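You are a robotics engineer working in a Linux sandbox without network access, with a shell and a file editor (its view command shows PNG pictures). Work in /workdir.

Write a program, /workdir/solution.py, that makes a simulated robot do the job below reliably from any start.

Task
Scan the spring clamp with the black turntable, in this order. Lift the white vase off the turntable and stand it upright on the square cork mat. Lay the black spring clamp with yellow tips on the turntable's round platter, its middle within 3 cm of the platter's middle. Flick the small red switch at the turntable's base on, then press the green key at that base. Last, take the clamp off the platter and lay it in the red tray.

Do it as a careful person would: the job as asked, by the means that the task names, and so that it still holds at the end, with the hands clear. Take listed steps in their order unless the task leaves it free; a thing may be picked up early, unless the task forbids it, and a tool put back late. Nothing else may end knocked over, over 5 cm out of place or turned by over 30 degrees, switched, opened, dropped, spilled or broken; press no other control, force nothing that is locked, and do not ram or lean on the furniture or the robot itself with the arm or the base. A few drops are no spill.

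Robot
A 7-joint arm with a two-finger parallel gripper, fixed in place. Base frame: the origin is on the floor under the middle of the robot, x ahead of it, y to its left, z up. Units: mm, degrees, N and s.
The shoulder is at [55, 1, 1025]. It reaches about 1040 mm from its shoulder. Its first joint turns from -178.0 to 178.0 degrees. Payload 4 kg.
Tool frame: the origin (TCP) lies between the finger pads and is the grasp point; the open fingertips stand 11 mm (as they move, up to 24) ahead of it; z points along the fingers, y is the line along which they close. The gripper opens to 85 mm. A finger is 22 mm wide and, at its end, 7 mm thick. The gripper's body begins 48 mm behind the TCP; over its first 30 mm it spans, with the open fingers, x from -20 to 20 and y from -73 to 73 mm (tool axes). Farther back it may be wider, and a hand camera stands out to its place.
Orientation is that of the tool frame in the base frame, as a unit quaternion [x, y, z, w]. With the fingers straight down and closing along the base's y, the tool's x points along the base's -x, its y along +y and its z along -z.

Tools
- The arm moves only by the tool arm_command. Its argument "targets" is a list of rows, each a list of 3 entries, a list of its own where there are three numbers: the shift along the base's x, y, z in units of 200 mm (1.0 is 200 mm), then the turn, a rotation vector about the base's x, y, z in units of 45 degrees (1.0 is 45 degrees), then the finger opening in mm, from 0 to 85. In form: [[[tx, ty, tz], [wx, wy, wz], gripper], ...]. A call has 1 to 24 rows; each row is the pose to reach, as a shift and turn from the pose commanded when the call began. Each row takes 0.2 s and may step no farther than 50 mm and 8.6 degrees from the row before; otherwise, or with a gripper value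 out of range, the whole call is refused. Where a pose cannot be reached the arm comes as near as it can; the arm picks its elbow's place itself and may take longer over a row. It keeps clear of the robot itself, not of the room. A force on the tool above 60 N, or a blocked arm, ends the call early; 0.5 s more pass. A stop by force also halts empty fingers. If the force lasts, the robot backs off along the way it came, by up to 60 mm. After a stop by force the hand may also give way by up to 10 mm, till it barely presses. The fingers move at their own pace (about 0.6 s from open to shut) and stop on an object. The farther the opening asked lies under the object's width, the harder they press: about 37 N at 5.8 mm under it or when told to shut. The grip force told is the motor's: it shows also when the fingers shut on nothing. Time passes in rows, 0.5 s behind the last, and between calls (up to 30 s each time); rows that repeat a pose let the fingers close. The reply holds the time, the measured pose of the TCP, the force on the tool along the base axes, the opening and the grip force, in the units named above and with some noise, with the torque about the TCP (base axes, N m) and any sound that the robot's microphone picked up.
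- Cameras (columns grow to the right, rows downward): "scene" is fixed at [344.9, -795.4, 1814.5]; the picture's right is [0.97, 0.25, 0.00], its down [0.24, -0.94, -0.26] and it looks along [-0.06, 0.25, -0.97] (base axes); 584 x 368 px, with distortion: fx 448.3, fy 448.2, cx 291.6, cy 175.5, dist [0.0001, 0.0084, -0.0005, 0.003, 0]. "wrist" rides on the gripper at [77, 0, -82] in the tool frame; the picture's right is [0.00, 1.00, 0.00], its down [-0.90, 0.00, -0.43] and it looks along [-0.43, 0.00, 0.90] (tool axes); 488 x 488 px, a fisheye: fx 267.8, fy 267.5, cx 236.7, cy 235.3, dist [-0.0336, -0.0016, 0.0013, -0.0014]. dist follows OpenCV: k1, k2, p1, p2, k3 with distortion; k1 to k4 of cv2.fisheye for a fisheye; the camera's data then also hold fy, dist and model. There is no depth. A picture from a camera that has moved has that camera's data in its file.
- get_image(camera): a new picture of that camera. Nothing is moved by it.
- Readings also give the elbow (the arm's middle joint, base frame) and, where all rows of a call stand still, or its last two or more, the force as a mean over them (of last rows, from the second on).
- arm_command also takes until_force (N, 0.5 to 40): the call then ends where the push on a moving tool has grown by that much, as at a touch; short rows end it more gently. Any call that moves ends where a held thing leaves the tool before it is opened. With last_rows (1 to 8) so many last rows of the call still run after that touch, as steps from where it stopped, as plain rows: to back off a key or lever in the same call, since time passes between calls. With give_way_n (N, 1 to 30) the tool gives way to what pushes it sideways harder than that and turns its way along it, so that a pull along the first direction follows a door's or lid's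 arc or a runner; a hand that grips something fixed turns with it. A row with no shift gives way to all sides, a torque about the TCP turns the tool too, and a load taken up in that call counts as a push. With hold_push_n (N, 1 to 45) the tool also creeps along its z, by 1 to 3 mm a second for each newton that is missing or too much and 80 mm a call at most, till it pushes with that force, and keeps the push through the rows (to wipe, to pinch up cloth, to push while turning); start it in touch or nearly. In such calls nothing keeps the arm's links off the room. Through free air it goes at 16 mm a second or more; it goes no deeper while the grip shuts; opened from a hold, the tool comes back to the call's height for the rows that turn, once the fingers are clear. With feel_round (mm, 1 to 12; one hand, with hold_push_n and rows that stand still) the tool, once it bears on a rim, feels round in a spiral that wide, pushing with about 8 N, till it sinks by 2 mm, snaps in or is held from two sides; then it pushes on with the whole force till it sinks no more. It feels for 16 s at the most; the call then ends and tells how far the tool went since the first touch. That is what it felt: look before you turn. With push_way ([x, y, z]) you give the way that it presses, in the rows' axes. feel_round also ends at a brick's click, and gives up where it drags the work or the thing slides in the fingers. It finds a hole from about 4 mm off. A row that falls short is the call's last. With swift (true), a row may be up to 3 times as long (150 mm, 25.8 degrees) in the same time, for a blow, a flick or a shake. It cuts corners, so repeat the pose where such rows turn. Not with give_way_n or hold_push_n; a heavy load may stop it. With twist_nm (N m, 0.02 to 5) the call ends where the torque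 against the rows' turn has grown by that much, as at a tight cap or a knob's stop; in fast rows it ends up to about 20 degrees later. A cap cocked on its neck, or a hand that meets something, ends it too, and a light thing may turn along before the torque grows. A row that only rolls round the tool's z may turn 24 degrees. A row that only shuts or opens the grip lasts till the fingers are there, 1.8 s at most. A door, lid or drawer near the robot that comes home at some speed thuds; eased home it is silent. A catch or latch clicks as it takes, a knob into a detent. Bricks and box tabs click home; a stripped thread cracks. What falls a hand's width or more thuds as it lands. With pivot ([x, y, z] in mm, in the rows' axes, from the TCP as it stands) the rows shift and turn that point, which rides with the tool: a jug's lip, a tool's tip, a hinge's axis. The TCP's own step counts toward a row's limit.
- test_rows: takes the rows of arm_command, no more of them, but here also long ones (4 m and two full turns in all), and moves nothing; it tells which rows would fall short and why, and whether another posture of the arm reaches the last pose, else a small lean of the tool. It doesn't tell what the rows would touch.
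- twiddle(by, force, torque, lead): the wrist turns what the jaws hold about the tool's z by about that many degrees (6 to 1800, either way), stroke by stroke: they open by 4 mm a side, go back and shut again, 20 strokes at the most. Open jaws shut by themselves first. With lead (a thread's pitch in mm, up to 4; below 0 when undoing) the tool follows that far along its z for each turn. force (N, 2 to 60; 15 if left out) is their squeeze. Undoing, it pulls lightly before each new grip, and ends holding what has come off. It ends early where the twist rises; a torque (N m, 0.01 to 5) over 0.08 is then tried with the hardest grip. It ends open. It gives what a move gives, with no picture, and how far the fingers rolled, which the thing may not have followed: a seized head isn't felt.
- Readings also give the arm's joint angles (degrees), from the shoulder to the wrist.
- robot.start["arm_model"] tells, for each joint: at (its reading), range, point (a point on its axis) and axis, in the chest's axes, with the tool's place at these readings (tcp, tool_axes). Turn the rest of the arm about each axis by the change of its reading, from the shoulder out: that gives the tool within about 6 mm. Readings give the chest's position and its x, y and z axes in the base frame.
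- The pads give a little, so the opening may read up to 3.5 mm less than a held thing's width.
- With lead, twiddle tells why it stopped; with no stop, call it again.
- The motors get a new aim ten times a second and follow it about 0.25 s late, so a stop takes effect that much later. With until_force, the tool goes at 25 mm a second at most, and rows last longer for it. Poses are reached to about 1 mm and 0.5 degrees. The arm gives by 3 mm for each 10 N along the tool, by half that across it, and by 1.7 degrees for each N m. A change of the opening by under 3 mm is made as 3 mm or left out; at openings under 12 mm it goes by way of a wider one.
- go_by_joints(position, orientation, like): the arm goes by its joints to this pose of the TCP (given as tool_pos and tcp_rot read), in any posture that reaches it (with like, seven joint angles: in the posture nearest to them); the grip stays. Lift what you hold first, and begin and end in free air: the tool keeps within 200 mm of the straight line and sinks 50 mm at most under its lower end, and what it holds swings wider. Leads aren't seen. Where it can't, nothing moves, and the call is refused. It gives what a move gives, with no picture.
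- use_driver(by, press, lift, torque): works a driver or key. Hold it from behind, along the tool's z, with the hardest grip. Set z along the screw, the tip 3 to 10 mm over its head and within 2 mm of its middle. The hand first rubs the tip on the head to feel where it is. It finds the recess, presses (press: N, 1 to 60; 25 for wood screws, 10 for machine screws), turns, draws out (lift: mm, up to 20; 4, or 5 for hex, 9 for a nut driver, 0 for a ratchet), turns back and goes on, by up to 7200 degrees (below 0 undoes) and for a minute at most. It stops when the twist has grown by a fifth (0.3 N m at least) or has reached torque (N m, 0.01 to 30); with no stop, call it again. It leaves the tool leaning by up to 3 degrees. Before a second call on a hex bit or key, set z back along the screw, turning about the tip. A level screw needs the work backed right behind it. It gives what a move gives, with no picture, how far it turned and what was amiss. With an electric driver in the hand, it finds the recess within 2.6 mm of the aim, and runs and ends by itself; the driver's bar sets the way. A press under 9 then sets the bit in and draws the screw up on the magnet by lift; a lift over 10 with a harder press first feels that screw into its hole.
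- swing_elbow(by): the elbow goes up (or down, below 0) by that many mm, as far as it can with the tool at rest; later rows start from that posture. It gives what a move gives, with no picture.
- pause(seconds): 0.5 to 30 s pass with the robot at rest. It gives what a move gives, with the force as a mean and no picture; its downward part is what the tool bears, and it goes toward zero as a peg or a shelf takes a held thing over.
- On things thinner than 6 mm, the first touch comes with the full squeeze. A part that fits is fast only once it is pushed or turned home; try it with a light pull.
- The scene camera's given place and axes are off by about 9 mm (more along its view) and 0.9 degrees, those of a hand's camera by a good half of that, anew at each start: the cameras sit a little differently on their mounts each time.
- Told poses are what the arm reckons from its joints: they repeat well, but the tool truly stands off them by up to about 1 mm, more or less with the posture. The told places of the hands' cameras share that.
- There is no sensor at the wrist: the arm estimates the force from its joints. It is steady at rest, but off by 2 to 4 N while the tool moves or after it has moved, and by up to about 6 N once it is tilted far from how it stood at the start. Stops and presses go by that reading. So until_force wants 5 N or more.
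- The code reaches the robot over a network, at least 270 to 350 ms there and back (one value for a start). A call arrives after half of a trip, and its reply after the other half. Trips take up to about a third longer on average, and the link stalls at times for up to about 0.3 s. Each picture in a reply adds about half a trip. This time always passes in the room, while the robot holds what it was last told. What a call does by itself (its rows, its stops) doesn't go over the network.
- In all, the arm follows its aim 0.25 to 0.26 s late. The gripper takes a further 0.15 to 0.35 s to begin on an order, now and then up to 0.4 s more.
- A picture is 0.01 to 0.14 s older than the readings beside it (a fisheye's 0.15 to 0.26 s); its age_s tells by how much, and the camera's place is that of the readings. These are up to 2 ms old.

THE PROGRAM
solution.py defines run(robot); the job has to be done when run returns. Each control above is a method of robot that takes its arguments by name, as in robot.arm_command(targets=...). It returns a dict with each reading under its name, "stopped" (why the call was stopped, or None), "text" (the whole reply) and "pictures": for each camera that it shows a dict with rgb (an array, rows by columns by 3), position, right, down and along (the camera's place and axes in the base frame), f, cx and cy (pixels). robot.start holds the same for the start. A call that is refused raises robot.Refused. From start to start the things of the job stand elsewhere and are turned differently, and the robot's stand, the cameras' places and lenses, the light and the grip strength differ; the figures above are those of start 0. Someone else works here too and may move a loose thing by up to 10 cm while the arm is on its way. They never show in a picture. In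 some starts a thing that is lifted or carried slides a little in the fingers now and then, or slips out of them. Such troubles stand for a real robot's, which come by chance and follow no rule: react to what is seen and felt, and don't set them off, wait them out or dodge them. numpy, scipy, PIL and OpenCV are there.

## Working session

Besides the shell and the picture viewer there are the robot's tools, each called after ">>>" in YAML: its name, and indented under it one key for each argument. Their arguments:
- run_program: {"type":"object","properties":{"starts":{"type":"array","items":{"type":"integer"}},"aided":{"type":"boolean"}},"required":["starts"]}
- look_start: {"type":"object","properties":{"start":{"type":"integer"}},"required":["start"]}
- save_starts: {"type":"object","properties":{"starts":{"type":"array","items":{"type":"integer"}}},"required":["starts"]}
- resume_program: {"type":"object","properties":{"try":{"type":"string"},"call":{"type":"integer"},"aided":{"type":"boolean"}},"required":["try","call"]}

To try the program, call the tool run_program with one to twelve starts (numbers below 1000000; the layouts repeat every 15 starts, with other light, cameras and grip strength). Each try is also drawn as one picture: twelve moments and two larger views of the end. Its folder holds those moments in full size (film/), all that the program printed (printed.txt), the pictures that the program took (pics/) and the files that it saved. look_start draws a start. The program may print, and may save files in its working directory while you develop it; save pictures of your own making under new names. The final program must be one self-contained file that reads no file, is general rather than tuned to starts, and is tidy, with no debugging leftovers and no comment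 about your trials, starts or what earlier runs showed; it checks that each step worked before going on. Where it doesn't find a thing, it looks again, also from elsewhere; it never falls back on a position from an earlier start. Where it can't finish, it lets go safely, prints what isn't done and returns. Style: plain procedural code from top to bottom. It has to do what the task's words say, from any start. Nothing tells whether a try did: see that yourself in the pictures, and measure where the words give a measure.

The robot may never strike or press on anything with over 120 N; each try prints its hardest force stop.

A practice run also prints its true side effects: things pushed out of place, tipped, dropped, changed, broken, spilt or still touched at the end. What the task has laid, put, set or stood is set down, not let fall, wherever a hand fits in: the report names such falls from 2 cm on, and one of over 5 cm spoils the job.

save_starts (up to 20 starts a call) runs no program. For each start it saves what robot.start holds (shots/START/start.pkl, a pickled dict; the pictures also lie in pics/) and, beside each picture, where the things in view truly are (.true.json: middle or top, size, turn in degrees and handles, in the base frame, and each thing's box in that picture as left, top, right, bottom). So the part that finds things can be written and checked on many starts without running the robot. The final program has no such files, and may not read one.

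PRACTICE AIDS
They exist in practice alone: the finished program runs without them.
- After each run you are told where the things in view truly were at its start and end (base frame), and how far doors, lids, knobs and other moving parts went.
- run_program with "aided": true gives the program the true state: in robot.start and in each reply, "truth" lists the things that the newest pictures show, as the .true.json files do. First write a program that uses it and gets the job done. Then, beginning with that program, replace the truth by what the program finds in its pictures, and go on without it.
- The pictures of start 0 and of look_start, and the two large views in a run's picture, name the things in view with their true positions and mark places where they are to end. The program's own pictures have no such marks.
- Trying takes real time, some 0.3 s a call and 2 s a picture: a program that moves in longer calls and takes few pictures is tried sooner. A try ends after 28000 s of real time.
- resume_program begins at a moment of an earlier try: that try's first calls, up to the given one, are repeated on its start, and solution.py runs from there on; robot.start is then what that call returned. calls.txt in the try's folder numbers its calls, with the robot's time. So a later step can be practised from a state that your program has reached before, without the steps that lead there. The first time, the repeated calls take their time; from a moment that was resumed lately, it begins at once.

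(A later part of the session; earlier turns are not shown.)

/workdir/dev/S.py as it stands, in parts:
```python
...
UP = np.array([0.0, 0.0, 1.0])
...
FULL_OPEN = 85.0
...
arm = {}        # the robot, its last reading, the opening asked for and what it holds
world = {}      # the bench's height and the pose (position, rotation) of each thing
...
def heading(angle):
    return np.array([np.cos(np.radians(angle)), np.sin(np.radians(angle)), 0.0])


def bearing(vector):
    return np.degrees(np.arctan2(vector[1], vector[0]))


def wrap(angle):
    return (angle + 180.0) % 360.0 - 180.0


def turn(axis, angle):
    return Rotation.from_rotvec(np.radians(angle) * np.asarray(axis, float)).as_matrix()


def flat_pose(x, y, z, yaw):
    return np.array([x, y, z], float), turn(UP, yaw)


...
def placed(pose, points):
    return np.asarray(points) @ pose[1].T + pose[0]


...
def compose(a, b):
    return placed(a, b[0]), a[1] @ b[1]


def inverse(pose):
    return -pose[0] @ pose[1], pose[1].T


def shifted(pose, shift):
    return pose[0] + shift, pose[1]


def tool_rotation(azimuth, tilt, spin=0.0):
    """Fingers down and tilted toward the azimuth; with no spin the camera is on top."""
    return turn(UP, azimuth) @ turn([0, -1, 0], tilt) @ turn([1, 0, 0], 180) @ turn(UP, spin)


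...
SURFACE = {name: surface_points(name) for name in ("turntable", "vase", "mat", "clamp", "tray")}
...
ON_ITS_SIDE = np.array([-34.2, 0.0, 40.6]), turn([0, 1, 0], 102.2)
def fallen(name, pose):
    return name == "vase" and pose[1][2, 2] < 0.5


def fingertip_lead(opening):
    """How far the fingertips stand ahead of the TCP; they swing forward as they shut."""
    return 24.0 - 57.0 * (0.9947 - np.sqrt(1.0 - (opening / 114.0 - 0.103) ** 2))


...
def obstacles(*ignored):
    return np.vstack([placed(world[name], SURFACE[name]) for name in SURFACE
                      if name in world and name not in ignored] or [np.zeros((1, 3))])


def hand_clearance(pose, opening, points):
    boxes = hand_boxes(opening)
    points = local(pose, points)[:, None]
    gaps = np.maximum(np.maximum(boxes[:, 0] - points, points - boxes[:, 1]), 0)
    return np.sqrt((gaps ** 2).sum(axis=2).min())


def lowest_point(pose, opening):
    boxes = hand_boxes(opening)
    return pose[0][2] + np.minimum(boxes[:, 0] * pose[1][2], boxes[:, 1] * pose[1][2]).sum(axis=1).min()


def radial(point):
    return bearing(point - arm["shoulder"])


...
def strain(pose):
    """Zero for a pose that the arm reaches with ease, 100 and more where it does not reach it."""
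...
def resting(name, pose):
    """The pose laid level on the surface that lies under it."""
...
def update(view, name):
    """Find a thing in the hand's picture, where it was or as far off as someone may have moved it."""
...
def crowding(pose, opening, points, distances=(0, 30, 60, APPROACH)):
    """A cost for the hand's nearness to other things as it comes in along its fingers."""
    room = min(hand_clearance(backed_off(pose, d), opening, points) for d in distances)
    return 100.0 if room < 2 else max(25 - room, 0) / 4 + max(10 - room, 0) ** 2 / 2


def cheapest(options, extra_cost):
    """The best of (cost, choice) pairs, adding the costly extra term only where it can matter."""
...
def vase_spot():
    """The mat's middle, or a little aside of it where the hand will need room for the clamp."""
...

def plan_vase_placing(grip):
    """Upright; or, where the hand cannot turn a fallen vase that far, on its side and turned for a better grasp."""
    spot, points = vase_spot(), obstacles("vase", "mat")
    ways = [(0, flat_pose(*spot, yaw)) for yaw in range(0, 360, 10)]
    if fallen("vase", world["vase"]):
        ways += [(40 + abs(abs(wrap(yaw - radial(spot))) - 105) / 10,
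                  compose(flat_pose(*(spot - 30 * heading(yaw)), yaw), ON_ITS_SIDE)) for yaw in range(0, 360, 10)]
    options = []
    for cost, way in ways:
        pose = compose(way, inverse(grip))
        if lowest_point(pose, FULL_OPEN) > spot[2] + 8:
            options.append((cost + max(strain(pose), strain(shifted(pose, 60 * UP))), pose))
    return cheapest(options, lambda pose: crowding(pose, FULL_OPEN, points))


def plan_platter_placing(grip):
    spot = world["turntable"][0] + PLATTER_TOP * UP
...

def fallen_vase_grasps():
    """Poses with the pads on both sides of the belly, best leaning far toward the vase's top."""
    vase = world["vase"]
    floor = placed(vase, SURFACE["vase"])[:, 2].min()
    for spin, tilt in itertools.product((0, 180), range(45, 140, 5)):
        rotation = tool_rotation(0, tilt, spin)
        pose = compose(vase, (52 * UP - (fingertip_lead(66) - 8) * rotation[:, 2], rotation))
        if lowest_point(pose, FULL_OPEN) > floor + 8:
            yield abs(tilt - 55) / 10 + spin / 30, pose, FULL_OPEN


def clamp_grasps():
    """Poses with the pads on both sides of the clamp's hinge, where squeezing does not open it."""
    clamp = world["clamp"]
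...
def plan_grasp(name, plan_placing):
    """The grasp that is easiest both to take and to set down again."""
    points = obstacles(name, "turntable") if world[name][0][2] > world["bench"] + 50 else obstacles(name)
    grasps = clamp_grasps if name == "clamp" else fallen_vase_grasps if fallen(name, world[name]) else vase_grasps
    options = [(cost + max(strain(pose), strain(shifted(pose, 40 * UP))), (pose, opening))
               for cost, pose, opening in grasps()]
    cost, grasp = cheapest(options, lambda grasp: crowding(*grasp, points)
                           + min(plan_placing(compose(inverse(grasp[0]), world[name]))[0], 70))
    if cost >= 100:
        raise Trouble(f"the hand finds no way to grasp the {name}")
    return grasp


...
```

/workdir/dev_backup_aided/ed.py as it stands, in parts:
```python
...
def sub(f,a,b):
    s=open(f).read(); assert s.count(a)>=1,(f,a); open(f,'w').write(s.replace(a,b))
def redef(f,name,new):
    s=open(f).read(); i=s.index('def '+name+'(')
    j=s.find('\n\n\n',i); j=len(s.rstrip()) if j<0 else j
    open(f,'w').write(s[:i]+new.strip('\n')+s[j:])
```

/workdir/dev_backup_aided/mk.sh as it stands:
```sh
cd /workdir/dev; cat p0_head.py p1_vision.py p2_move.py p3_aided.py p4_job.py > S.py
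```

```bash
cd /workdir && cat dev/p1_vision.py dev/p9_debug.py dev/resume.py dev/mk.sh dev/chk.py dev/ed.py dev/replay.py
```

```text
# ---------------------------------------------------------------- pictures

def tube(start, end, height, radii):
    """A bar with rounded ends that lies level between two points."""
    ball = np.vstack([ring(np.cos(a), np.sin(a), 8) for a in np.radians([-70, -35, 0, 35, 70])]) * radii
    return np.vstack([ball + [*point, height] for point in (start, end)])


def lever(angle):
    return box_corners([-26.5, -7, -2], [0, 7, 3]) @ turn([0, 1, 0], angle).T + SWITCH_PIVOT


def block(half_x, half_y, height):
    return box_corners([-half_x, -half_y, 0], [half_x, half_y, height])


def clamp_parts():
    parts = [("yellow", box_corners([57.5, -7.4, 12], [75.6, 7.4, 24.5]))]
    for side in ([1, 1], [1, -1]):
        spine = CLAMP_ARM * side
        parts += [("yellow", tube(*(CLAMP_SLEEVE * side), 12, [8.5, 8.2, 13.3]))]
        parts += [("dark", tube(a, b, 12.8, [7.5, 7.5, 11.3])) for a, b in zip(spine, spine[1:])]
    return parts


def turntable_parts():
    half_x, half_y, height = HOUSING
    housing = np.vstack([box_corners([-x, -y, 7.5], [x, y, top]) for x, y, top in (
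        (half_x, half_y - 6, 47), (half_x - 6, half_y, 47), (half_x - 8, half_y - 8, height))])
    platter = np.vstack([ring(PLATTER_RADIUS, z) for z in (height, PLATTER_TOP)])
    key = np.vstack([ring(9.7, depth, 12)[:, ::-1] for depth in (0, 12)]) + KEY_FACE
    return [("dark", housing), ("dark", platter), ("red", lever(-25)), ("green", key)]


# Each thing as convex parts of one colour.
PARTS = {
    "turntable": turntable_parts(),
    "mat": [("cork", block(*MAT))],
    "tray": [("red", block(*TRAY))],
    "clamp": clamp_parts(),
    "vase": [("white", np.vstack([ring(r, z, 32) for z, r in VASE_PROFILE[span]]))
             for span in (np.s_[:-1], np.s_[-2:])],
}
PARTS["fallen vase"] = [(colour, placed(ON_ITS_SIDE, points)) for colour, points in PARTS["vase"]]
FACES = {name: [ConvexHull(points).equations for _, points in parts] for name, parts in PARTS.items()}


def ramp(values, zero, one):
    return np.clip((values - zero) / (one - zero), 0, 1)


def colour_evidence(rgb):
    """For each colour, how much each pixel of a white-balanced picture looks like it, from 0 to about 1."""
    red, green, blue = cv2.split(rgb)
    value = rgb.max(axis=2)
    chroma = value - rgb.min(axis=2)
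    saturation = chroma / (value + 0.03)
    hue = wrap(cv2.cvtColor(rgb, cv2.COLOR_RGB2HSV)[..., 0])
    lit = ramp(chroma, 0.05, 0.12)
    return {
        "dark": ramp(value, 0.7, 0.25) * ramp(chroma, 0.3, 0.12),
        "white": 2 * rgb.min(axis=2),
        "red": ramp((red - np.maximum(green, blue)) / (red + 0.03), 0.15, 0.55) * ramp(hue, 22, 14) * lit,
        "green": ramp((green - np.maximum(red, blue)) / (green + 0.03), 0.1, 0.35) * lit,
        "yellow": 1.3 * ramp(1.5 * np.minimum(red, green) - 0.5 * red - blue, 0, 0.45),
        "cork": ramp(saturation, 0.15, 0.45) * ramp(hue, 12, 20) * ramp(hue, 46, 39) * lit,
    }


def make_view(picture):
    """A picture freed of its lens's distortion and colour cast, with what the searches need."""
    rgb = picture["rgb"].astype(np.float32) / 255
    lens = np.array([[picture["f"], 0, picture["cx"]], [0, picture["fy"], picture["cy"]], [0, 0, 1]])
    distortion = np.asarray(picture["dist"], float)
    valid = np.ones(rgb.shape[:2], np.float32)
    if picture["model"] == "fisheye":
        size = (int(2.7 * picture["f"]),) * 2
        pinhole = np.array([[picture["f"], 0, size[0] / 2], [0, picture["f"], size[1] / 2], [0, 0, 1]])
        maps = cv2.fisheye.initUndistortRectifyMap(lens, distortion, np.eye(3), pinhole, size, cv2.CV_32FC1)
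        rows, columns = np.indices(valid.shape)
        valid[np.hypot(columns - picture["cx"], rows - picture["cy"]) > 0.94 * picture["f"]] = 0
    else:
        size, pinhole = rgb.shape[1::-1], lens
        maps = cv2.initUndistortRectifyMap(lens, distortion, np.eye(3), pinhole, size, cv2.CV_32FC1)
    value = rgb.max(axis=2)
    plain = (valid > 0) & (rgb.min(axis=2) > 0.72 * value)
    white = np.median(rgb[plain & (value >= 0.8 * np.percentile(value[plain], 93))], axis=0)
    rgb = cv2.remap(rgb / white, *maps, cv2.INTER_LINEAR, borderMode=cv2.BORDER_REPLICATE)
    told = np.array(picture["position"], float), np.column_stack([picture[k] for k in ("right", "down", "along")])
    return {"told": told, "pose": told, "pinhole": pinhole,
            "grey": cv2.GaussianBlur(rgb.mean(axis=2), (0, 0), 1.0),
            "colours": colour_evidence(cv2.GaussianBlur(rgb, (0, 0), 0.6)),
            "visible": (cv2.remap(valid, *maps, cv2.INTER_LINEAR) > 0.99).astype(np.float32)}


def project(view, points):
    seen = local(view["pose"], points)
    return seen[..., :2] / np.maximum(seen[..., 2:], 15) * np.diag(view["pinhole"])[:2] + view["pinhole"][:2, 2]


def on_plane(camera, pinhole, pixels, height):
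    """Where the lines of sight through the pixels meet level planes."""
    rays = np.c_[pixels, np.ones(len(pixels))] @ np.linalg.inv(pinhole).T @ camera[1].T
    return camera[0] + rays * ((height - camera[0][2]) / rays[:, 2])[:, None]


def paint(canvas, pixels, value=255):
    hull = cv2.convexHull(np.round(np.clip(pixels, -4000, 4000) * 16).astype(np.int32))
    cv2.fillConvexPoly(canvas, hull, value, cv2.LINE_8, 4)


def without(view, shapes, margin):
    """The view with the pixels that show these convex shapes left out."""
    covered = np.zeros(view["grey"].shape, np.uint8)
    for points in shapes:
        paint(covered, project(view, points))
    covered = cv2.dilate(covered, np.ones((2 * margin + 1,) * 2, np.uint8))
    return dict(view, visible=view["visible"] * (covered == 0))


def shapes_of(name, pose):
    return [placed(pose, points) for _, points in PARTS[name]]


def without_hand(view, pose, opening):
    boxes = np.delete(hand_boxes(opening), [1, 2], axis=0)
    boxes[0, 0, 2] = -120
    return without(view, [placed(pose, box_corners(*box)) for box in boxes], 6)


# ---------------------------------------------------------------- finding a thing in pictures

SYMMETRY = {"turntable": 360, "clamp": 360, "tray": 180, "mat": 90, "vase": 10, "fallen vase": 360}
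# How far a fit may stray, in x, y, z and round them.
LEVEL = (40, 40, 0.01, 0.01, 0.01, 30)
ANY_HEIGHT = (40, 40, 20, 0.5, 0.5, 30)
ANY_POSE = (30, 30, 15, 12, 12, 20)
IN_HAND = (10, 10, 0.01, 0.01, 0.01, 1)


def sample(image, pixels):
    return cv2.remap(image, pixels.astype(np.float32), None, cv2.INTER_LINEAR)


def turn_between(name, a, b):
    """The smallest turn that takes a thing from one heading to one that looks like the other."""
    period = SYMMETRY[name]
    return np.abs((a - b + period / 2) % period - period / 2)


def rough_poses(view, name, centre, reach, count=5):
    """Likely poses of a thing that stands at the centre's height, from a top view of the picture."""
    cell, half = 4.0, 48
    offsets = np.arange(-reach // cell - half, reach // cell + half + 1) * cell
    grid = np.dstack([*np.meshgrid(offsets, offsets), np.zeros((len(offsets),) * 2)]) + centre
    yaws = np.arange(0, SYMMETRY[name], 10)
    scores = np.zeros((len(yaws), *grid.shape[:2]), np.float32)
    for colour in dict(PARTS[name]):
        parts = [points for shade, points in PARTS[name] if shade == colour]
        pixels = project(view, grid + np.vstack(parts)[:, 2].mean() * UP)
        evidence = sample((view["colours"][colour] - 0.5) * view["visible"], pixels)
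        for score, yaw in zip(scores, yaws):
            inside = np.zeros((2 * half + 1,) * 2, np.uint8)
            for points in parts:
                paint(inside, (points @ turn(UP, yaw).T)[:, :2] / cell + half, 1)
            around = cv2.dilate(inside, np.ones((9, 9))) - cv2.dilate(inside, np.ones((3, 3)))
            weight = min(inside.sum() / 80, 1)
            score += weight * cv2.filter2D(evidence, -1, inside / inside.sum() - around / around.sum())
    scores[:, np.linalg.norm(grid - centre, axis=2) > reach] = -9
    poses = []
    for _ in range(count):
        layer, row, column = np.unravel_index(scores.argmax(), scores.shape)
        poses.append(flat_pose(*grid[row, column], yaws[layer]))
        alike = turn_between(name, yaws, yaws[layer]) < 35
        scores[alike, max(row - 6, 0):row + 7, max(column - 6, 0):column + 7] = -9
    return poses


def hidden(faces, points, eye):
    """Which points lie behind, or deep in, the convex body with these faces."""
    rays = (eye - points) / np.linalg.norm(eye - points, axis=1, keepdims=True)
    slopes = rays @ faces[:, :3].T + 1e-9
    crossings = -(points @ faces[:, :3].T + faces[:, 3]) / slopes
    entry = np.where(slopes < 0, crossings, -np.inf).max(axis=1)
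    return np.where(slopes > 0, crossings, np.inf).min(axis=1) > np.maximum(entry, 0) + 2


def outline_points(view, name, colour, pose):
    """Points of a thing along the outline of one of its colours in the picture, and the normals there."""
    covered = np.zeros(view["grey"].shape, np.uint8)
    points, normals = [], []
    for corners in [points for shade, points in PARTS[name] if shade == colour]:
        pixels = np.clip(project(view, placed(pose, corners)), -4000, 4000)
        paint(covered, pixels)
        loop = cv2.convexHull(pixels.astype(np.float32), returnPoints=False).ravel()
        loop = np.append(loop, loop[0])
        sides = np.diff(pixels[loop], axis=0)
        ends = np.append(0, np.cumsum(np.linalg.norm(sides, axis=1) + 1e-6))
        count = int(np.clip(ends[-1] / 3, 8, 160))
        stations = (np.arange(count) + 0.5) * ends[-1] / count
        side = np.searchsorted(ends, stations) - 1
        points.append(np.column_stack([np.interp(stations, ends, axis) for axis in corners[loop].T]))
        normals.append(sides[side, ::-1] * [1, -1] / np.diff(ends)[side, None])
    points, normals = np.vstack(points), np.vstack(normals)
    keep = sample(covered, (project(view, placed(pose, points)) + 2 * normals)[None])[0] < 128
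    for (shade, _), faces in zip(PARTS[name], FACES[name]):
        if shade != colour:
            keep &= ~hidden(faces, points, local(pose, view["pose"][0]))
    return points[keep], normals[keep]


def trace_edges(view, name, pose, span):
    """Seek the edge of each colour across the thing's expected outline, within so many steps of it."""
    traces = []
    for colour in dict(PARTS[name]):
        points, normals = outline_points(view, name, colour, pose)
        if len(points) == 0:
            continue
        pixels = project(view, placed(pose, points))
        depth = np.maximum(local(view["pose"], placed(pose, points))[:, 2:], 40)
        step = np.maximum(0.8 * view["pinhole"][0, 0] / depth, 1)
        offsets = np.arange(-span - 3, span + 4)
        lines = pixels[:, None] + (step * normals)[:, None] * offsets[:, None]
        profile, shown = (sample(image, lines) for image in (view["colours"][colour], view["visible"]))
        drop = (profile[:, :-4] + profile[:, 1:-3] - profile[:, 3:-1] - profile[:, 4:]) / 2
        drop *= np.minimum(shown[:, :-4], shown[:, 4:]) > 0.99
        before, peak, after = drop[:, :-2], drop[:, 1:-1], drop[:, 2:]
        appeal = np.sqrt(np.maximum(peak, 0)) * (peak >= np.maximum(before, after)) / (1 + (offsets[3:-3] / span) ** 2)
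        best = np.arange(len(points)), appeal.argmax(axis=1)
        offset = best[1] - span + (after - before)[best] / (2 * np.maximum(2 * peak - before - after, 1e-3)[best])
        seen = shown[:, span:span + 7].min(axis=1) > 0.99
        found = (appeal[best] > 0) & (peak[best] > (0.08 if colour == "white" else 0.25))
        traces.append({"view": view, "points": points[found], "across": (normals / step)[found],
                       "edges": (pixels + offset[:, None] * step * normals)[found],
                       "total": len(points), "seen": seen.sum(), "matched": (seen & found & (np.abs(offset) < 2)).sum()})
    return traces


def nudged(pose, values):
    shift, rotation = small_pose(values)
    return pose[0] + shift, rotation @ pose[1]


def fit_outline(views, name, start, freedom):
    """Move a thing's pose till its outline lies on the edges in the pictures."""
    def errors(values):
        pose = nudged(start, values * freedom)
        return np.concatenate([((project(t["view"], placed(pose, t["points"])) - t["edges"]) * t["across"]).sum(axis=1)
                               for t in traces] + [values])

    values = np.zeros(6)
    for span in (14, 10, 6, 4, 3):
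        traces = [t for view in views for t in trace_edges(view, name, nudged(start, values * freedom), span)]
        values = least_squares(errors, values, loss="cauchy", f_scale=span / 4, max_nfev=12).x
    return nudged(start, values * freedom)


def agreement(view, name, pose):
    """How much of the main colour's outline is in sight, how much of that is met, and a mark for all colours."""
    traces = trace_edges(view, name, pose, 3)
    main = traces[0] if traces else {"seen": 0, "matched": 0, "total": 1}
    return (main["seen"] / main["total"], main["matched"] / max(main["seen"], 1),
            sum(t["matched"] / (t["total"] + 20) for t in traces))


# ---------------------------------------------------------------- the turntable's white marks

def white_marks(view, turntable):
    """Pixels of the housing's corner screws and of the platter's dots, and the screws' places."""
    grey = view["grey"]
    spots = cv2.morphologyEx(grey, cv2.MORPH_TOPHAT, cv2.getStructuringElement(cv2.MORPH_ELLIPSE, (25, 25)))
    count, labels, boxes, _ = cv2.connectedComponentsWithStats(((spots > 0.17) & (grey - spots < 0.5)).astype(np.uint8))
    screws, places, dots = [], [], []
    for label in range(1, count):
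        left, top, width, height, area = boxes[label]
        if area < 4 or max(width, height) > 30:
            continue
        window = np.s_[top:top + height, left:left + width]
        weights = np.maximum(spots[window] - 0.5 * spots[window].max(), 0) * (labels[window] == label)
        if view["visible"][window].min() == 0 or weights.sum() == 0:
            continue
        rows, columns = np.indices(weights.shape)
        pixel = np.array([left + np.average(columns, weights=weights), top + np.average(rows, weights=weights)])
        at_screws, at_dots = local(turntable, on_plane(view["pose"], view["pinhole"], [pixel, pixel],
                                                       turntable[0][2] + np.array([SCREW[2], DOT_HEIGHT])))
        if np.linalg.norm(np.abs(at_screws) - SCREW) < 9:
            screws.append(pixel)
            places.append(SCREW * np.sign(at_screws))
        elif abs(np.hypot(*at_dots[:2]) - DOT_RADIUS) < 7:
            dots.append(pixel)
    return tuple(np.reshape(items, (-1, size)) for items, size in ((screws, 2), (places, 3), (dots, 2)))


def mark_errors(camera, pinhole, marks, turntable):
    """How far the marks lie, in the turntable's planes, from where they belong."""
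    screws, places, dots = marks
    screws = local(turntable, on_plane(camera, pinhole, screws, turntable[0][2] + SCREW[2]))
    dots = local(turntable, on_plane(camera, pinhole, dots, turntable[0][2] + DOT_HEIGHT))
    angles = np.arctan2(dots[:, 1], dots[:, 0]) * DOT_COUNT
    uneven = np.angle(np.exp(1j * angles) * np.conj(np.exp(1j * angles).sum())) / DOT_COUNT
    return np.r_[(screws - places)[:, :2].ravel(), np.hypot(dots[:, 0], dots[:, 1]) - DOT_RADIUS, uneven * DOT_RADIUS]


def small_pose(values):
    return np.array(values[:3]), Rotation.from_rotvec(values[3:], degrees=True).as_matrix()



# ================================================================ DEBUG (practice builds only)
import pickle, time as _time
_NAMES = dict(vase='plaster vase model', mat='cork box liner', clamp='spring clamp', tray='reject tray', turntable='scanner platter')
_D = dict(dump=[], truth=None, depth=0)
def log(*a):
    print('%6.1f' % arm['reading']['time'], ' ' * _D['depth'], *a, file=open('log.txt', 'a'))
def _true(name):
    T = _D['truth'] or []
    for t in T:
        if t['name'] == _NAMES[name]:
            if name == 'turntable':
                tt = [k for k in T if k['name'] == 'scanner turntable']
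                return flat_pose(t['top'][0], t['top'][1], 720, (tt[0]['yaw'] if tt else t['yaw']) + 90), 0
            c = np.array(t['centre']); z = t['foot_top_z'][0]
            if name == 'clamp':
                c = c - 21.8 * heading(t['yaw'] + 90); z = t['centre'][2] - 12
            return flat_pose(c[0], c[1], z, t['yaw']), t['tilt']
def _show(name):
    if name not in world: return 'none'
    p = world[name]; s = '%s yaw %.0f tilt %.0f' % (p[0].round(1), yaw_of(p), np.degrees(np.arccos(min(p[1][2, 2], 1))))
    t = _true(name)
    if t and name == 'vase':
        c = [k for k in _D['truth'] if k['name'] == _NAMES[name]][0]['centre']
        s += ' ERR %s 0.0 tt %s' % ((placed(p, [0, 0, 50]) - c).round(1), t[1])
    elif t: s += ' ERR %s %.1f tt %s' % ((p[0] - t[0][0]).round(1), 0 if name == 'vase' else turn_between(name, yaw_of(p), yaw_of(t[0])), t[1])
    return s
class _Spy:
    def __init__(self, robot): self.robot = robot
    def __getattr__(self, key):
        item = getattr(self.robot, key)
        if key in ('start', 'Refused'): return item
        def call(**kw):
            try: r = item(**kw)
            except self.robot.Refused as e:
                log('REFUSED', key, e); raise
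            if key == 'get_image':
                _D['truth'] = r.get('truth')
                pic = dict(r['pictures'][kw['camera']]); pic['rgb'] = cv2.imencode('.jpg', pic['rgb'], [1, 97])[1]
                _D['dump'].append(dict(cam=pic, truth=r.get('truth'), tool=tool_pose(), width=arm['reading']['width'], held=arm['held'], world=dict(world), error=arm['camera error']))
                log('pic', len(_D['dump']) - 1, kw['camera'])
            else:
                if key != 'arm_command': log('POSTURE', key, np.round(r['joint angles']))
                if r.get('stopped'): log('stop:', r['stopped'][:90], r['wrist_force'], r['tool_pos'], r['width'])
                if 'short' in r['text']: log('SHORT', [l for l in r['text'].split('\n') if 'short' in l][0][-120:], np.round(r['joint angles']))
                if r.get('heard'): log('heard', r['heard'])
            return r
        return call
def _wrap(name, after):
    inner = globals()[name]
    def outer(*a, **k):
        _D['depth'] += 1
        try: r = inner(*a, **k)
        finally: _D['depth'] -= 1
        s = after(r, *a)
        if s: log(name, s)
        return r
    globals()[name] = outer
_wrap('update', lambda r, v, n: '%s %s q%s %s' % (n, 'ok' if r else 'NOTFOUND', np.round(agreement(clear_sight(v, n), n, world[n])[:2], 2), _show(n)))
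_wrap('update_grip', lambda r, v: str(r) + ' ' + _show(arm['held'][0]) + ' q%s w %s' % (np.round(agreement(clear_sight(v, arm['held'][0]), arm['held'][0], world[arm['held'][0]])[:2], 2), arm['reading']['width']))
_wrap('spot', lambda r, v, n, *a: '%s %s %s' % (n, 'ok' if r else 'NOTFOUND', _show(n)))
_wrap('locate', lambda r, n: n + ' ' + _show(n))
_wrap('calibrate', lambda r: '%s %s cam %s' % (r, _show('turntable'), arm['camera error'][0].round(1)))
_wrap('travel', lambda r, g: '%s %s %s elbow z %.0f' % ('ok' if r else 'FAILED', tool_pose()[0].round(), np.round(arm['reading']['joint angles']).astype(int), arm['reading']['elbow'][2]))
_wrap('plan_grasp', lambda r, n, p: '%s %s open %s tilt %.0f twist %.0f room %.0f' % (n, r[0][0].round(), r[1], np.degrees(np.arccos(-r[0][1][2, 2])), wrist_twist(r[0]), hand_clearance(r[0], r[1], obstacles(n, 'turntable') if world[n][0][2] > 770 else obstacles(n))))
_wrap('pick', lambda r, n, p: '%s %s w %s f %s' % (n, 'ok' if r else 'FAILED', arm['reading']['width'], arm['reading']['finger_force']))
_wrap('lower_until_touch', lambda r, g, n: '%s height %.1f lean %.0f force %s' % (n, r, np.degrees(np.arccos(min(1, compose(g, arm['held'][1])[1][2, 2]))), felt_force()))
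_wrap('switch_is_on', lambda r, v: str(r))
_wrap('push_key', lambda r: str(r))
_wrap('let_down', lambda r, n: 'LETDOWN ' + n)
_wrap('move', lambda r, *a: '%s %s' % (tool_pose()[0].round(1), felt_force()) if len(a) > 1 and a[1] <= 3 else None)
_run = run
def run(robot):
    t0 = _time.process_time()
    try: _run(_Spy(robot))
    finally:
        log('END cpu %.0f' % (_time.process_time() - t0))
        pickle.dump(_D['dump'], open('dump.pkl', 'wb'))
"""resume.py run pic first_step [held] : solution.py that takes up the state of that picture and runs STEPS[first_step:]."""
import sys,pickle,os,base64
run,pic,step=sys.argv[1],int(sys.argv[2]),int(sys.argv[3]); extra=open(sys.argv[4]).read() if len(sys.argv)>4 else ''
os.system('sh /workdir/dev/mk.sh')
d=pickle.load(open(run+'/dump.pkl','rb'))[pic]
state=base64.b64encode(pickle.dumps({k:d[k] for k in('world','error','held','tool','truth')})).decode()
open('/workdir/solution.py','a').write('''

import base64
_STATE = pickle.loads(base64.b64decode(%r))
def _resume():
    world.update(_STATE['world']); arm['camera error'] = _STATE['error']
    arm['opening'] = 85 if arm['reading']['width'] > 80 else 0
def _extra(): pass
%s
STEPS = (('resume', _resume), ('extra', _extra)) + STEPS[%d:]
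'''%(state,extra,step))
cd /workdir/dev; cat p0_head.py p1_vision.py p2_move.py p3_look.py p4_job.py > S.py
if [ "$1" = final ]; then cp S.py ../solution.py; else cat S.py p9_debug.py > ../solution.py; fi
python -m pyflakes S.py 2>/dev/null; python -c "import sys; sys.path.insert(0,'/workdir'); import solution"
"""One line a try, then only the unusual lines of its log."""
import sys,re,numpy as np
for r in sys.argv[1:]:
    L=open(r+'/log.txt').read().split('\n'); print('==',r,L[-2].strip()[:30],'|',' '.join('%s:%s'%(m[0][0],m[1]) for m in re.findall(r'lower_until_touch (\w+) height (\S+)','\n'.join(L))),'lean',re.findall(r'lean (\d+)','\n'.join(L))[-1:],'cal',re.findall(r'calibrate.*ERR (\[.*?\] \S+)','\n'.join(L)),'room',re.findall(r'room (\d+)','\n'.join(L))[1:2],'elbow',min(map(int,re.findall(r'elbow z (\d+)','\n'.join(L)))))
    for l in L:
        m=re.search(r'ERR \[(.*?)\] (\S+) tt (\S+)',l); big=False
        if m and ' spot ' not in l:
            e=np.array(m[1].split(),float); big=np.linalg.norm(e)>4.5 or float(m[2])>3 or (float(m[3])>5 and ' tray' not in l)
        if big or re.search(r'NOTFOUND|FAILED|SHORT|REFUSED|LETDOWN|go_by|thud|False.*cam|push_key False',l) or ('stop:' in l and 'as much as was asked' not in l): print('  ',re.sub(r' +',' ',l)[:165])
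H='/workdir/dev/p0_head.py';V='/workdir/dev/p1_vision.py';M='/workdir/dev/p2_move.py';A='/workdir/dev/p3_aided.py';L='/workdir/dev/p3_look.py';J='/workdir/dev/p4_job.py'
def sub(f,a,b):
    s=open(f).read(); assert s.count(a)>=1,(f,a); open(f,'w').write(s.replace(a,b))
def redef(f,name,new):
    s=open(f).read(); i=s.index('def '+name+'(')
    j=s.find('\n\n\n',i); j=len(s.rstrip()) if j<0 else j
    open(f,'w').write(s[:i]+new.strip('\n')+s[j:])
"""Shared helpers for replaying dumps."""
import sys,pickle,glob,time,numpy as np,cv2
sys.path.insert(0,'/workdir/dev'); import S
exec(open('/workdir/dev/p9_debug.py').read().split('class _Spy')[0],S.__dict__)
def frames(r,only=None):
    D=pickle.load(open(r+'/dump.pkl','rb'))
    for i,d in enumerate(D):
        if (only and i not in only) or (not only and d['cam']['model']!='fisheye'): continue
        S.world.clear(); S.world.update(d['world']); S._D['truth']=d['truth']; S.arm['camera error']=d['error']
        cam=dict(d['cam'],rgb=cv2.imdecode(d['cam']['rgb'],1)); d['raw']=cam['rgb']
        if d['held']: S.world[d['held'][0]]=S.compose(d['tool'],d['held'][1])
        v=S.make_view(cam)
        if cam['model']=='fisheye':
            v['pose']=S.compose(v['told'],d['error']); v=S.without_hand(v,d['tool'],d['width'])
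        yield i,d,v
def overlay(v,items,chan=None,size=400):
    im=np.dstack([np.clip(v['grey'],0,1)**0.7*255]*3).astype(np.uint8)
    if chan: im[...,1]=np.clip(0.4*im[...,1]+150*v['colours'][chan],0,255); im[...,0]//=2; im[...,2]//=2
    im[v['visible']==0,0]=120
    im=cv2.resize(im,None,fx=2,fy=2,interpolation=cv2.INTER_CUBIC)
    for n,p in items:
        for c in dict(S.PARTS[n]):
            pts,_=S.outline_points(v,n,c,p) if S.outline_points.__code__.co_argcount==4 else S.outline_points(v,[q for s,q in S.PARTS[n] if s==c],p)
            for u in S.project(v,S.placed(p,pts)): cv2.circle(im,tuple(int(x) for x in np.round((2*u+0.5)*4)),4,(0,0,255) if c==S.PARTS[n][0][0] else (255,255,0),-1,8,2)
    u=2*S.project(v,S.placed(items[0][1],S.SURFACE[items[0][0]])); c=np.clip((u.min(0)+u.max(0))/2,0,1400); h=int(min(max((u.max(0)-u.min(0)).max()/2+20,60),600))
    im=cv2.getRectSubPix(im,(2*h,2*h),tuple(map(float,c)))
    return cv2.resize(im,(size,)*2,interpolation=cv2.INTER_AREA if 2*h>size else cv2.INTER_CUBIC)
def sheet(ims,cols,out='/tmp/all.png'):
    while len(ims)%cols: ims.append(ims[0]*0)
    cv2.imwrite(out,np.vstack([np.hstack(ims[i:i+cols]) for i in range(0,len(ims),cols)]))
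```

```bash
cd /workdir && ls runs | tail -30; cat runs/019_start8/log.txt | tail -50; cat runs/019_start8/calls.txt | tail -20
```

```text
007_start12
007_start2
007_start5
007_start9
008_start9
009_start4
009_start9
010_start0
010_start1
010_start10
010_start11
010_start12
010_start13
010_start14
010_start3
010_start5
010_start6
010_start7
010_start8
011_start3
012_start8
013_start8
014_start11
015_start11
016_start11
017_start11
018_start11
019_start11
019_start3
019_start8
   0.0  spot tray ok [696.4 363.5 720. ] yaw 91 tilt 0 ERR [-3.6 13.5  0. ] 0.9 tt 0
   0.0  spot mat ok [634.5 176.3 720. ] yaw 47 tilt 0 ERR [ 0.5 11.3  0. ] 1.0 tt 0
   0.0  spot clamp ok [434.4 326.9 720. ] yaw 0 tilt 0 ERR [-4.6  9.7  0. ] 0.2 tt 2
   0.0  spot vase ok [549.6 587.2 787. ] yaw 1 tilt 0 ERR [-8.4 10.2  0. ] 0.0 tt 0
  11.6   travel ok [415. 614. 968.] [ 89  51  44  59 -12  58 -44] elbow z 1287
  11.6   pic 2 wrist
  14.8   travel ok [491. 535. 950.] [ 60  50  23  50 -20  72   9] elbow z 1294
  14.8   pic 3 wrist
  18.6   travel ok [601. 480. 968.] [ 29  56  -1  38 -29  78  78] elbow z 1259
  18.6   pic 4 wrist
  23.4   travel ok [472. 414. 905.] [-15  67 -78 118 -55 -29 116] elbow z 1194
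  23.4   pic 5 wrist
  23.4  calibrate True [519.9 569.8 720.7] yaw -0 tilt 0 ERR [-0.1 -0.2  0.7] 0.1 tt 0 cam [-2.3 -2.9  2.2]
  30.5    POSTURE go_by_joints [29. 31. -1. 71.  0. 52.  0.]
  46.4   travel ok [630. 326. 875.] [29 40 -1 87  1 27 -1] elbow z 1345
  46.4   pic 6 wrist
  46.4   update tray ok q[1. 1.] [699.7 349.4 720.7] yaw 90 tilt 0 ERR [-0.3 -0.6  0.7] 0.2 tt 0
  46.4  locate tray [699.7 349.4 720.7] yaw 90 tilt 0 ERR [-0.3 -0.6  0.7] 0.2 tt 0
  49.3   travel ok [386. 284. 869.] [ 39  21  -2 125   4  14  -4] elbow z 1419
  49.3   pic 7 wrist
  49.3   update clamp ok q[1.   0.85] [439.7 316.5 720.7] yaw -0 tilt 0 ERR [ 0.7 -0.7  0.7] 0.3 tt 2
  49.3   update mat ok q[1.   0.92] [634.5 163.2 720. ] yaw 46 tilt 0 ERR [ 0.5 -1.8 -0. ] 0.1 tt 0
  49.3  locate clamp [439.7 316.5 720.7] yaw -0 tilt 0 ERR [ 0.7 -0.7  0.7] 0.3 tt 2
  52.5   travel ok [573. 146. 866.] [ 15  30   0 107  -1  22   2] elbow z 1388
  52.5   pic 8 wrist
  52.5   update mat ok q[1.   0.97] [634.3 164.4 720.7] yaw 46 tilt 0 ERR [ 0.3 -0.6  0.7] 0.1 tt 0
  52.5  locate mat [634.3 164.4 720.7] yaw 46 tilt 0 ERR [ 0.3 -0.6  0.7] 0.1 tt 0
  56.3   travel ok [501. 530. 967.] [47 39 -6 72  6 45 -4] elbow z 1354
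  56.3   pic 9 wrist
  56.3   update vase ok q[1.   0.99] [558.3 576.3 787.7] yaw -18 tilt 0 ERR [ 0.3 -0.7  0.7] 0.0 tt 0
  56.3  locate vase [558.3 576.3 787.7] yaw -18 tilt 0 ERR [ 0.3 -0.7  0.7] 0.0 tt 0
  56.3   plan_grasp vase [555. 572. 857.] open 85.0 tilt 35 twist 0 room 136
  60.5   travel ok [521. 533. 931.] [47 39 -4 84  8 23 -6] elbow z 1353
  60.5   pic 10 wrist
  60.5   update vase ok q[1. 1.] [558.2 576.5 787.7] yaw -22 tilt 0 ERR [ 0.2 -0.5  0.7] 0.0 tt 0
  64.0   pic 11 wrist
  64.0   update vase ok q[1.   0.97] [558.3 576.4 787.7] yaw -11 tilt 0 ERR [ 0.3 -0.6  0.7] 0.0 tt 0
  67.5   pic 12 wrist
  67.5   update vase ok q[1.   0.99] [557.5 575.6 787.7] yaw -18 tilt 0 ERR [-0.5 -1.4  0.7] 0.0 tt 0
  72.4  pick vase ok w 58.8 f 38.9
  72.4   stop: stopped in row 6: the held thing left the tool; the commanded pose is now the measured one [-1.4, -0.5, 3.9] [604.0, 461.0, 877.6] 5.6
  74.6  travel FAILED [604. 461. 878.] [ 28  46 -16  82   8  20   9] elbow z 1319
  81.3  let_down LETDOWN vase
  82.8   travel ok [548. 415. 956.] [35 33 -8 84  8 37 -6] elbow z 1378
  82.8   pic 13 wrist
  82.8   update vase ok q[0.99 1.  ] [604.1 326.8 761.3] yaw -77 tilt 102 ERR [-0.  -0.6  1.8] 0.0 tt 101
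  82.8   update tray ok q[0.82 0.95] [700.3 349.7 720.7] yaw 90 tilt 0 ERR [ 0.3 -0.3  0.7] 0.3 tt 0
  82.8  locate vase [604.1 326.8 761.3] yaw -77 tilt 102 ERR [-0.  -0.6  1.8] 0.0 tt 101
  85.6  travel ok [ 548.  414. 1041.] [34 29 -9 75  6 51 -4] elbow z 1393
  85.6  END cpu 9
19 52.5 s arm_command
20 52.8 s get_image
21 56.3 s arm_command
22 56.7 s get_image
23 59.0 s arm_command
24 60.5 s arm_command
25 60.8 s get_image
26 64.0 s arm_command
27 64.3 s get_image
28 67.5 s arm_command
29 67.8 s get_image
30 70.6 s arm_command
31 72.4 s arm_command
32 74.6 s arm_command
33 76.4 s arm_command
34 79.1 s arm_command
35 81.3 s arm_command
36 82.8 s arm_command
37 83.2 s get_image
38 85.6 s arm_command
```

```bash
cd /workdir && python - <<'E'
import sys; sys.path.insert(0,'dev')
from ed import *
redef(J,'fallen_vase_grasps','''
def fallen_vase_grasps():
    """Poses with the pads on both sides of the belly: best leaning far toward the vase's top, and
    rolled round its axis where it lies against something."""
    vase, points = world["vase"], obstacles("vase")
    floor = placed(vase, SURFACE["vase"])[:, 2].min()
    for spin, tilt, roll, (opening, overlap) in itertools.product(
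            (0, 180), range(45, 130, 10), (0, -15, 15, -28, 28, -38, 38), ((FULL_OPEN, 8), (73, 3))):
        rotation = tool_rotation(roll, tilt, spin)
        pose = compose(vase, ((44 + overlap) * UP - (fingertip_lead(66) - overlap) * rotation[:, 2], rotation))
        if lowest_point(pose, opening) > floor + 3 and hand_clearance(pose, 64, points) > 1:
            yield abs(tilt - 55) / 10 + spin / 30 + abs(roll) / 8 + (FULL_OPEN - opening) / 2, pose, opening
''')
redef(J,'plan_vase_placing','''
def plan_vase_placing(grip):
    """Upright; or, where the hand cannot turn a fallen vase that far, on its side and turned for a better grasp."""
    spot, points = vase_spot(), obstacles("vase", "mat")
    hand = compose(flat_pose(0, 0, 0, -bearing(grip[1][2])), inverse(grip))
    ways = [(0, flat_pose(*spot, yaw)) for yaw in range(0, 360, 10)]
    if fallen("vase", world["vase"]):
        ways += [(40 + abs(abs(wrap(yaw - radial(spot))) - 105) / 10,
                  compose(flat_pose(*(spot - 30 * heading(yaw)), yaw), ON_ITS_SIDE)) for yaw in range(0, 360, 10)]
    options = []
    for cost, way in ways:
        pose = compose(way, hand)
        if lowest_point(pose, FULL_OPEN) > spot[2] + 8:
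            options.append((cost + max(strain(pose), strain(shifted(pose, 60 * UP))), pose))
    return cheapest(options, lambda pose: crowding(pose, FULL_OPEN, points))
''')
sub(J,'''    points = obstacles(name, "turntable") if world[name][0][2] > world["bench"] + 50 else obstacles(name)
''','''    on_turntable = placed(world[name], SURFACE[name])[:, 2].min() > world["bench"] + 45
    points = obstacles(name, "turntable") if on_turntable else obstacles(name)
''')
E
sh dev/mk.sh
cat > dev/fallplan.py <<'E'
import sys,pickle,time,numpy as np
sys.path.insert(0,'/workdir/dev'); import S
from S import *
def load(run,pic):
    d=pickle.load(open(run+'/dump.pkl','rb'))[pic]
    world.clear(); world.update(d['world']); arm.update(shoulder=np.array([55.,1,1025]),held=None,opening=85)
    return d
def describe():
    t=time.time()
    try: g,o=plan_grasp('vase',plan_vase_placing)
    except Trouble: return None,'NONE %.1fs'%(time.time()-t)
    grip=compose(inverse(g),world['vase']); c,goal=plan_vase_placing(grip); end=compose(goal,grip)
    z=grip[1][2]
    return end,'alpha %.0f roll %.0f open %.0f worldtilt %.0f room %.1f strain %.1f | place %.1f %s  %.1fs'%(np.degrees(np.arccos(-z[2])),bearing(z),o,np.degrees(np.arccos(-g[1][2,2])),hand_clearance(g,o,obstacles('vase')),strain(g),c,'UP' if end[1][2,2]>.9 else 'lying',time.time()-t)
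if __name__=='__main__':
    load('runs/019_start8',13); world['vase']=(np.array([604.1,326.8,761.3]),turn(UP,103)@ON_ITS_SIDE[1]); 
    e,s=describe(); print(s)
    if e is not None: world['vase']=resting('vase',e); print(describe()[1])
E
python dev/fallplan.py; cat runs/013_start8/log.txt | tail -12; tail -8 runs/013_start8/calls.txt;  tail -12 runs/010_start8/calls.txt
```

```text
alpha 95 roll -28 open 85 worldtilt 29 room 11.9 strain 1.8 | place 44.3 lying  0.3s
alpha 75 roll -0 open 85 worldtilt 27 room 23.3 strain 2.1 | place 1.9 UP  0.2s
33 57.4 s get_image
34 58.6 s arm_command
35 58.9 s get_image
36 60.1 s arm_command
37 60.5 s get_image
38 62.1 s arm_command
39 62.5 s get_image
40 63.0 s get_image
44 89.6 s get_image
45 90.7 s get_image
46 93.5 s arm_command
47 93.9 s get_image
48 97.4 s arm_command
49 97.8 s get_image
50 98.7 s get_image
51 101.5 s arm_command
52 101.8 s get_image
53 104.8 s arm_command
54 105.1 s get_image
55 107.1 s arm_commandcat: runs/013_start8/log.txt: No such file or directory
```

```bash
cd /workdir && python dev/resume.py runs/019_start8 13 1 && tail -3 solution.py
```

```text
def _extra(): pass

STEPS = (('resume', _resume), ('extra', _extra)) + STEPS[1:]
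```

>>> resume_program:
  try: "019_start8"
  call: 36
  aided: true

```text
start 8: the program ran to its end; ended at 354 s after 131 calls; force stops 0; side effects: none; picture: runs/020_start8/film.png
truly, at the start (base frame, mm): plaster vase model middle [558.0, 577.0, 837.0], turned -32.0 degrees; cork box liner middle [634.0, 165.0, 725.0], turned 46.0 degrees; spring clamp middle [439.0, 339.0, 732.0], turned 0.0 degrees; scanner platter top [520.0, 570.0, 787.0], turned -90.0 degrees; scanner turntable power switch middle [387.0, 658.0, 742.0], turned to -0.0 degrees (shut 0.0, open 50.0); scanner turntable scan key middle [394.0, 485.0, 748.0], slid to -0.0 (shut 0.0, open 4.0); reject tray middle [700.0, 350.0, 737.0], turned -90.0 degrees
truly, at the end (base frame, mm): plaster vase model middle [636.0, 168.0, 780.0], turned 126.0 degrees; cork box liner middle [634.0, 165.0, 725.0], turned 46.0 degrees; spring clamp middle [686.0, 350.0, 736.0], turned 85.0 degrees; scanner platter top [520.0, 570.0, 787.0], turned -74.0 degrees; scanner turntable power switch middle [387.0, 658.0, 753.0], turned to 50.0 degrees (shut 0.0, open 50.0); scanner turntable scan key middle [394.0, 485.0, 748.0], slid to -0.0 (shut 0.0, open 4.0); reject tray middle [700.0, 350.0, 737.0], turned -90.0 degrees
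truly, parts that move: scanner turntable power switch turns from 0 (shut) to 50 (open) degrees: -0 at the start, -0 to 50 on the way, 50 at the end; scanner turntable scan key slides from 0 (shut) to 4 (open) mm: -0 at the start, -0 to 4 on the way, -0 at the end; scanner turntable platter turns from 0 (shut) to 360 (open) degrees: 0 at the start, -0.8 to 16.2 on the way, 16 at the end; laser welder emergency stop slides from 0 (shut) to 8 (open) mm: 0 at the start, 0 to 0 on the way, 0 at the end
Done: the vase stands on the mat, the clamp was scanned and lies in the tray.
```

```bash
cd /workdir && cut -c1-150 runs/020_start8/log.txt | head -60
```

```text
  84.1   travel ok [548. 414. 956.] [35 33 -8 84  8 38 -6] elbow z 1377
  84.1   pic 0 wrist
  84.1   update vase ok q[1. 1.] [604.  326.8 761.3] yaw -77 tilt 102 ERR [-0.1 -0.6  1.8] 0.0 tt 101
  84.1   update tray ok q[0.84 0.95] [700.1 349.7 720.7] yaw 90 tilt 0 ERR [ 0.1 -0.3  0.7] 0.3 tt 0
  84.1  locate vase [604.  326.8 761.3] yaw -77 tilt 102 ERR [-0.1 -0.6  1.8] 0.0 tt 101
  84.1   plan_grasp vase [589. 375. 765.] open 73 tilt 23 twist 69 room 2
  90.7   travel ok [560. 395. 847.] [45 54 -9 64 34 65 39] elbow z 1276
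  90.7   pic 1 wrist
  90.7   update vase ok q[1.   0.74] [603.6 326.8 761.3] yaw -78 tilt 102 ERR [ 0.3 -0.4  1.8] 0.0 tt 101
  94.6   pic 2 wrist
  94.6   update vase ok q[1.   0.69] [603.7 327.2 761.3] yaw -78 tilt 102 ERR [ 0.3 -0.   1.8] 0.0 tt 101
  98.3   pic 3 wrist
  98.3   update vase NOTFOUND q[0.87 0.49] [603.7 327.2 761.3] yaw -78 tilt 102 ERR [ 0.3 -0.   1.8] 0.0 tt 101
 101.7  pick vase FAILED w 73.2 f 0.1
 105.0   travel ok [532. 333. 880.] [ 31  32  -6 103  10  20  -9] elbow z 1382
 105.0   pic 4 wrist
 105.0   update vase ok q[1.   0.97] [603.1 327.  761.3] yaw -78 tilt 102 ERR [-0.4 -0.2  1.8] 0.0 tt 101
 105.0   update tray ok q[0.89 0.94] [699.7 349.1 720.7] yaw 90 tilt 0 ERR [-0.3 -0.9  0.7] 0.2 tt 0
 105.0  locate vase [603.1 327.  761.3] yaw -78 tilt 102 ERR [-0.4 -0.2  1.8] 0.0 tt 101
 105.0   plan_grasp vase [588. 377. 759.] open 85.0 tilt 29 twist 71 room 11
 111.6   travel ok [544. 376. 838.] [47 43 -1 93 44 32 23] elbow z 1334
 111.6   pic 5 wrist
 111.6   update vase ok q[1.   0.69] [603.1 325.6 761.3] yaw -79 tilt 102 ERR [ 0.4 -1.4  1.8] 0.0 tt 101
 115.4   pic 6 wrist
 115.4   update vase ok q[1.   0.85] [602.9 327.1 761.3] yaw -78 tilt 102 ERR [-0.4 -0.1  1.8] 0.0 tt 101
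 118.9   pic 7 wrist
 118.9   update vase ok q[0.86 0.67] [604.2 327.3 761.3] yaw -77 tilt 102 ERR [0.5 0.  1.8] 0.0 tt 101
 124.0  pick vase ok w 62.4 f 37.9
 128.1  travel ok [635. 152. 794.] [ 10  55 -18  70  25  60  66] elbow z 1267
 128.1  pic 8 wrist
 128.1  update mat ok q[0.77 0.96] [634.9 164.7 720.7] yaw 46 tilt 0 ERR [ 0.9 -0.3  0.7] 0.1 tt 0
 128.1   stop: stopped in row 16: the force on the tool changed by as much as was asked; the commanded po [-0.2, 1.1, 0.3] [635.9, 151.7, 769.4] 62.4
 132.7  lower_until_touch vase height -0.4 lean 102 force [-0.2  1.1  0.3]
 140.9   travel ok [564. 131. 890.] [ 14  25  -1 114   3  15  -3] elbow z 1405
 140.9   pic 9 wrist
 140.9   update vase ok q[1.   0.96] [645.1 100.  771.3] yaw -81 tilt 102 ERR [ 0.1 -0.8  1.8] 0.0 tt 101
 140.9   update tray ok q[1.   0.81] [701.  349.6 720.7] yaw 90 tilt 0 ERR [ 1.  -0.4  0.7] 0.0 tt 0
 140.9  locate vase [645.1 100.  771.3] yaw -81 tilt 102 ERR [ 0.1 -0.8  1.8] 0.0 tt 101
 140.9   plan_grasp vase [636. 154. 769.] open 85.0 tilt 27 twist 84 room 23
 147.4   travel ok [629. 196. 849.] [29 58 -7 56 31 80 58] elbow z 1250
 147.4   pic 10 wrist
 147.4   update vase ok q[1.  0.8] [645.2 100.6 771.3] yaw -81 tilt 102 ERR [ 0.2 -0.2  1.8] 0.0 tt 101
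 151.2   pic 11 wrist
 151.2   update vase ok q[1.   0.78] [645.4 100.8 771.3] yaw -80 tilt 102 ERR [ 0.3 -0.   1.8] 0.0 tt 101
 155.0   pic 12 wrist
 155.0   update vase ok q[1.   0.63] [645.6 100.2 771.3] yaw -81 tilt 102 ERR [ 0.6 -0.6  1.8] 0.0 tt 101
 160.1  pick vase ok w 63.2 f 38.3
 164.6  travel ok [635. 155. 809.] [-39  90 -60  68  -9  60 113] elbow z 1031
 164.6  pic 13 wrist
 164.6  update mat NOTFOUND q[0. 0.] [634.9 164.7 720.7] yaw 46 tilt 0 ERR [ 0.9 -0.3  0.7] 0.1 tt 0
 169.3   travel ok [426. -61. 798.] [-101   92  -56  124   -8   20  126] elbow z 1018
 169.3   pic 14 wrist
 169.3   update mat ok q[1.   0.94] [635.6 166.3 720.7] yaw 46 tilt 0 ERR [1.6 1.3 0.7] 0.5 tt 0
 169.3  locate mat [635.6 166.3 720.7] yaw 46 tilt 0 ERR [1.6 1.3 0.7] 0.5 tt 0
 173.8  travel ok [636. 157. 809.] [-39  90 -61  68  -9  59 112] elbow z 1028
 173.8  pic 15 wrist
 173.8  update mat NOTFOUND q[0. 0.] [635.6 166.3 720.7] yaw 46 tilt 0 ERR [1.6 1.3 0.7] 0.5 tt 0
 173.8   stop: stopped in row 17: the force on the tool changed by as much as was asked; the commanded po [-1.1, 0.3, 6.4] [636.0, 157.7, 784.1] 63.2
 178.7  lower_until_touch vase height -1.3 lean 0 force [-1.1  0.3  6.4]
 187.4   travel ok [563. 145. 911.] [ 18  23   3 111  -4  20   4] elbow z 1411
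```

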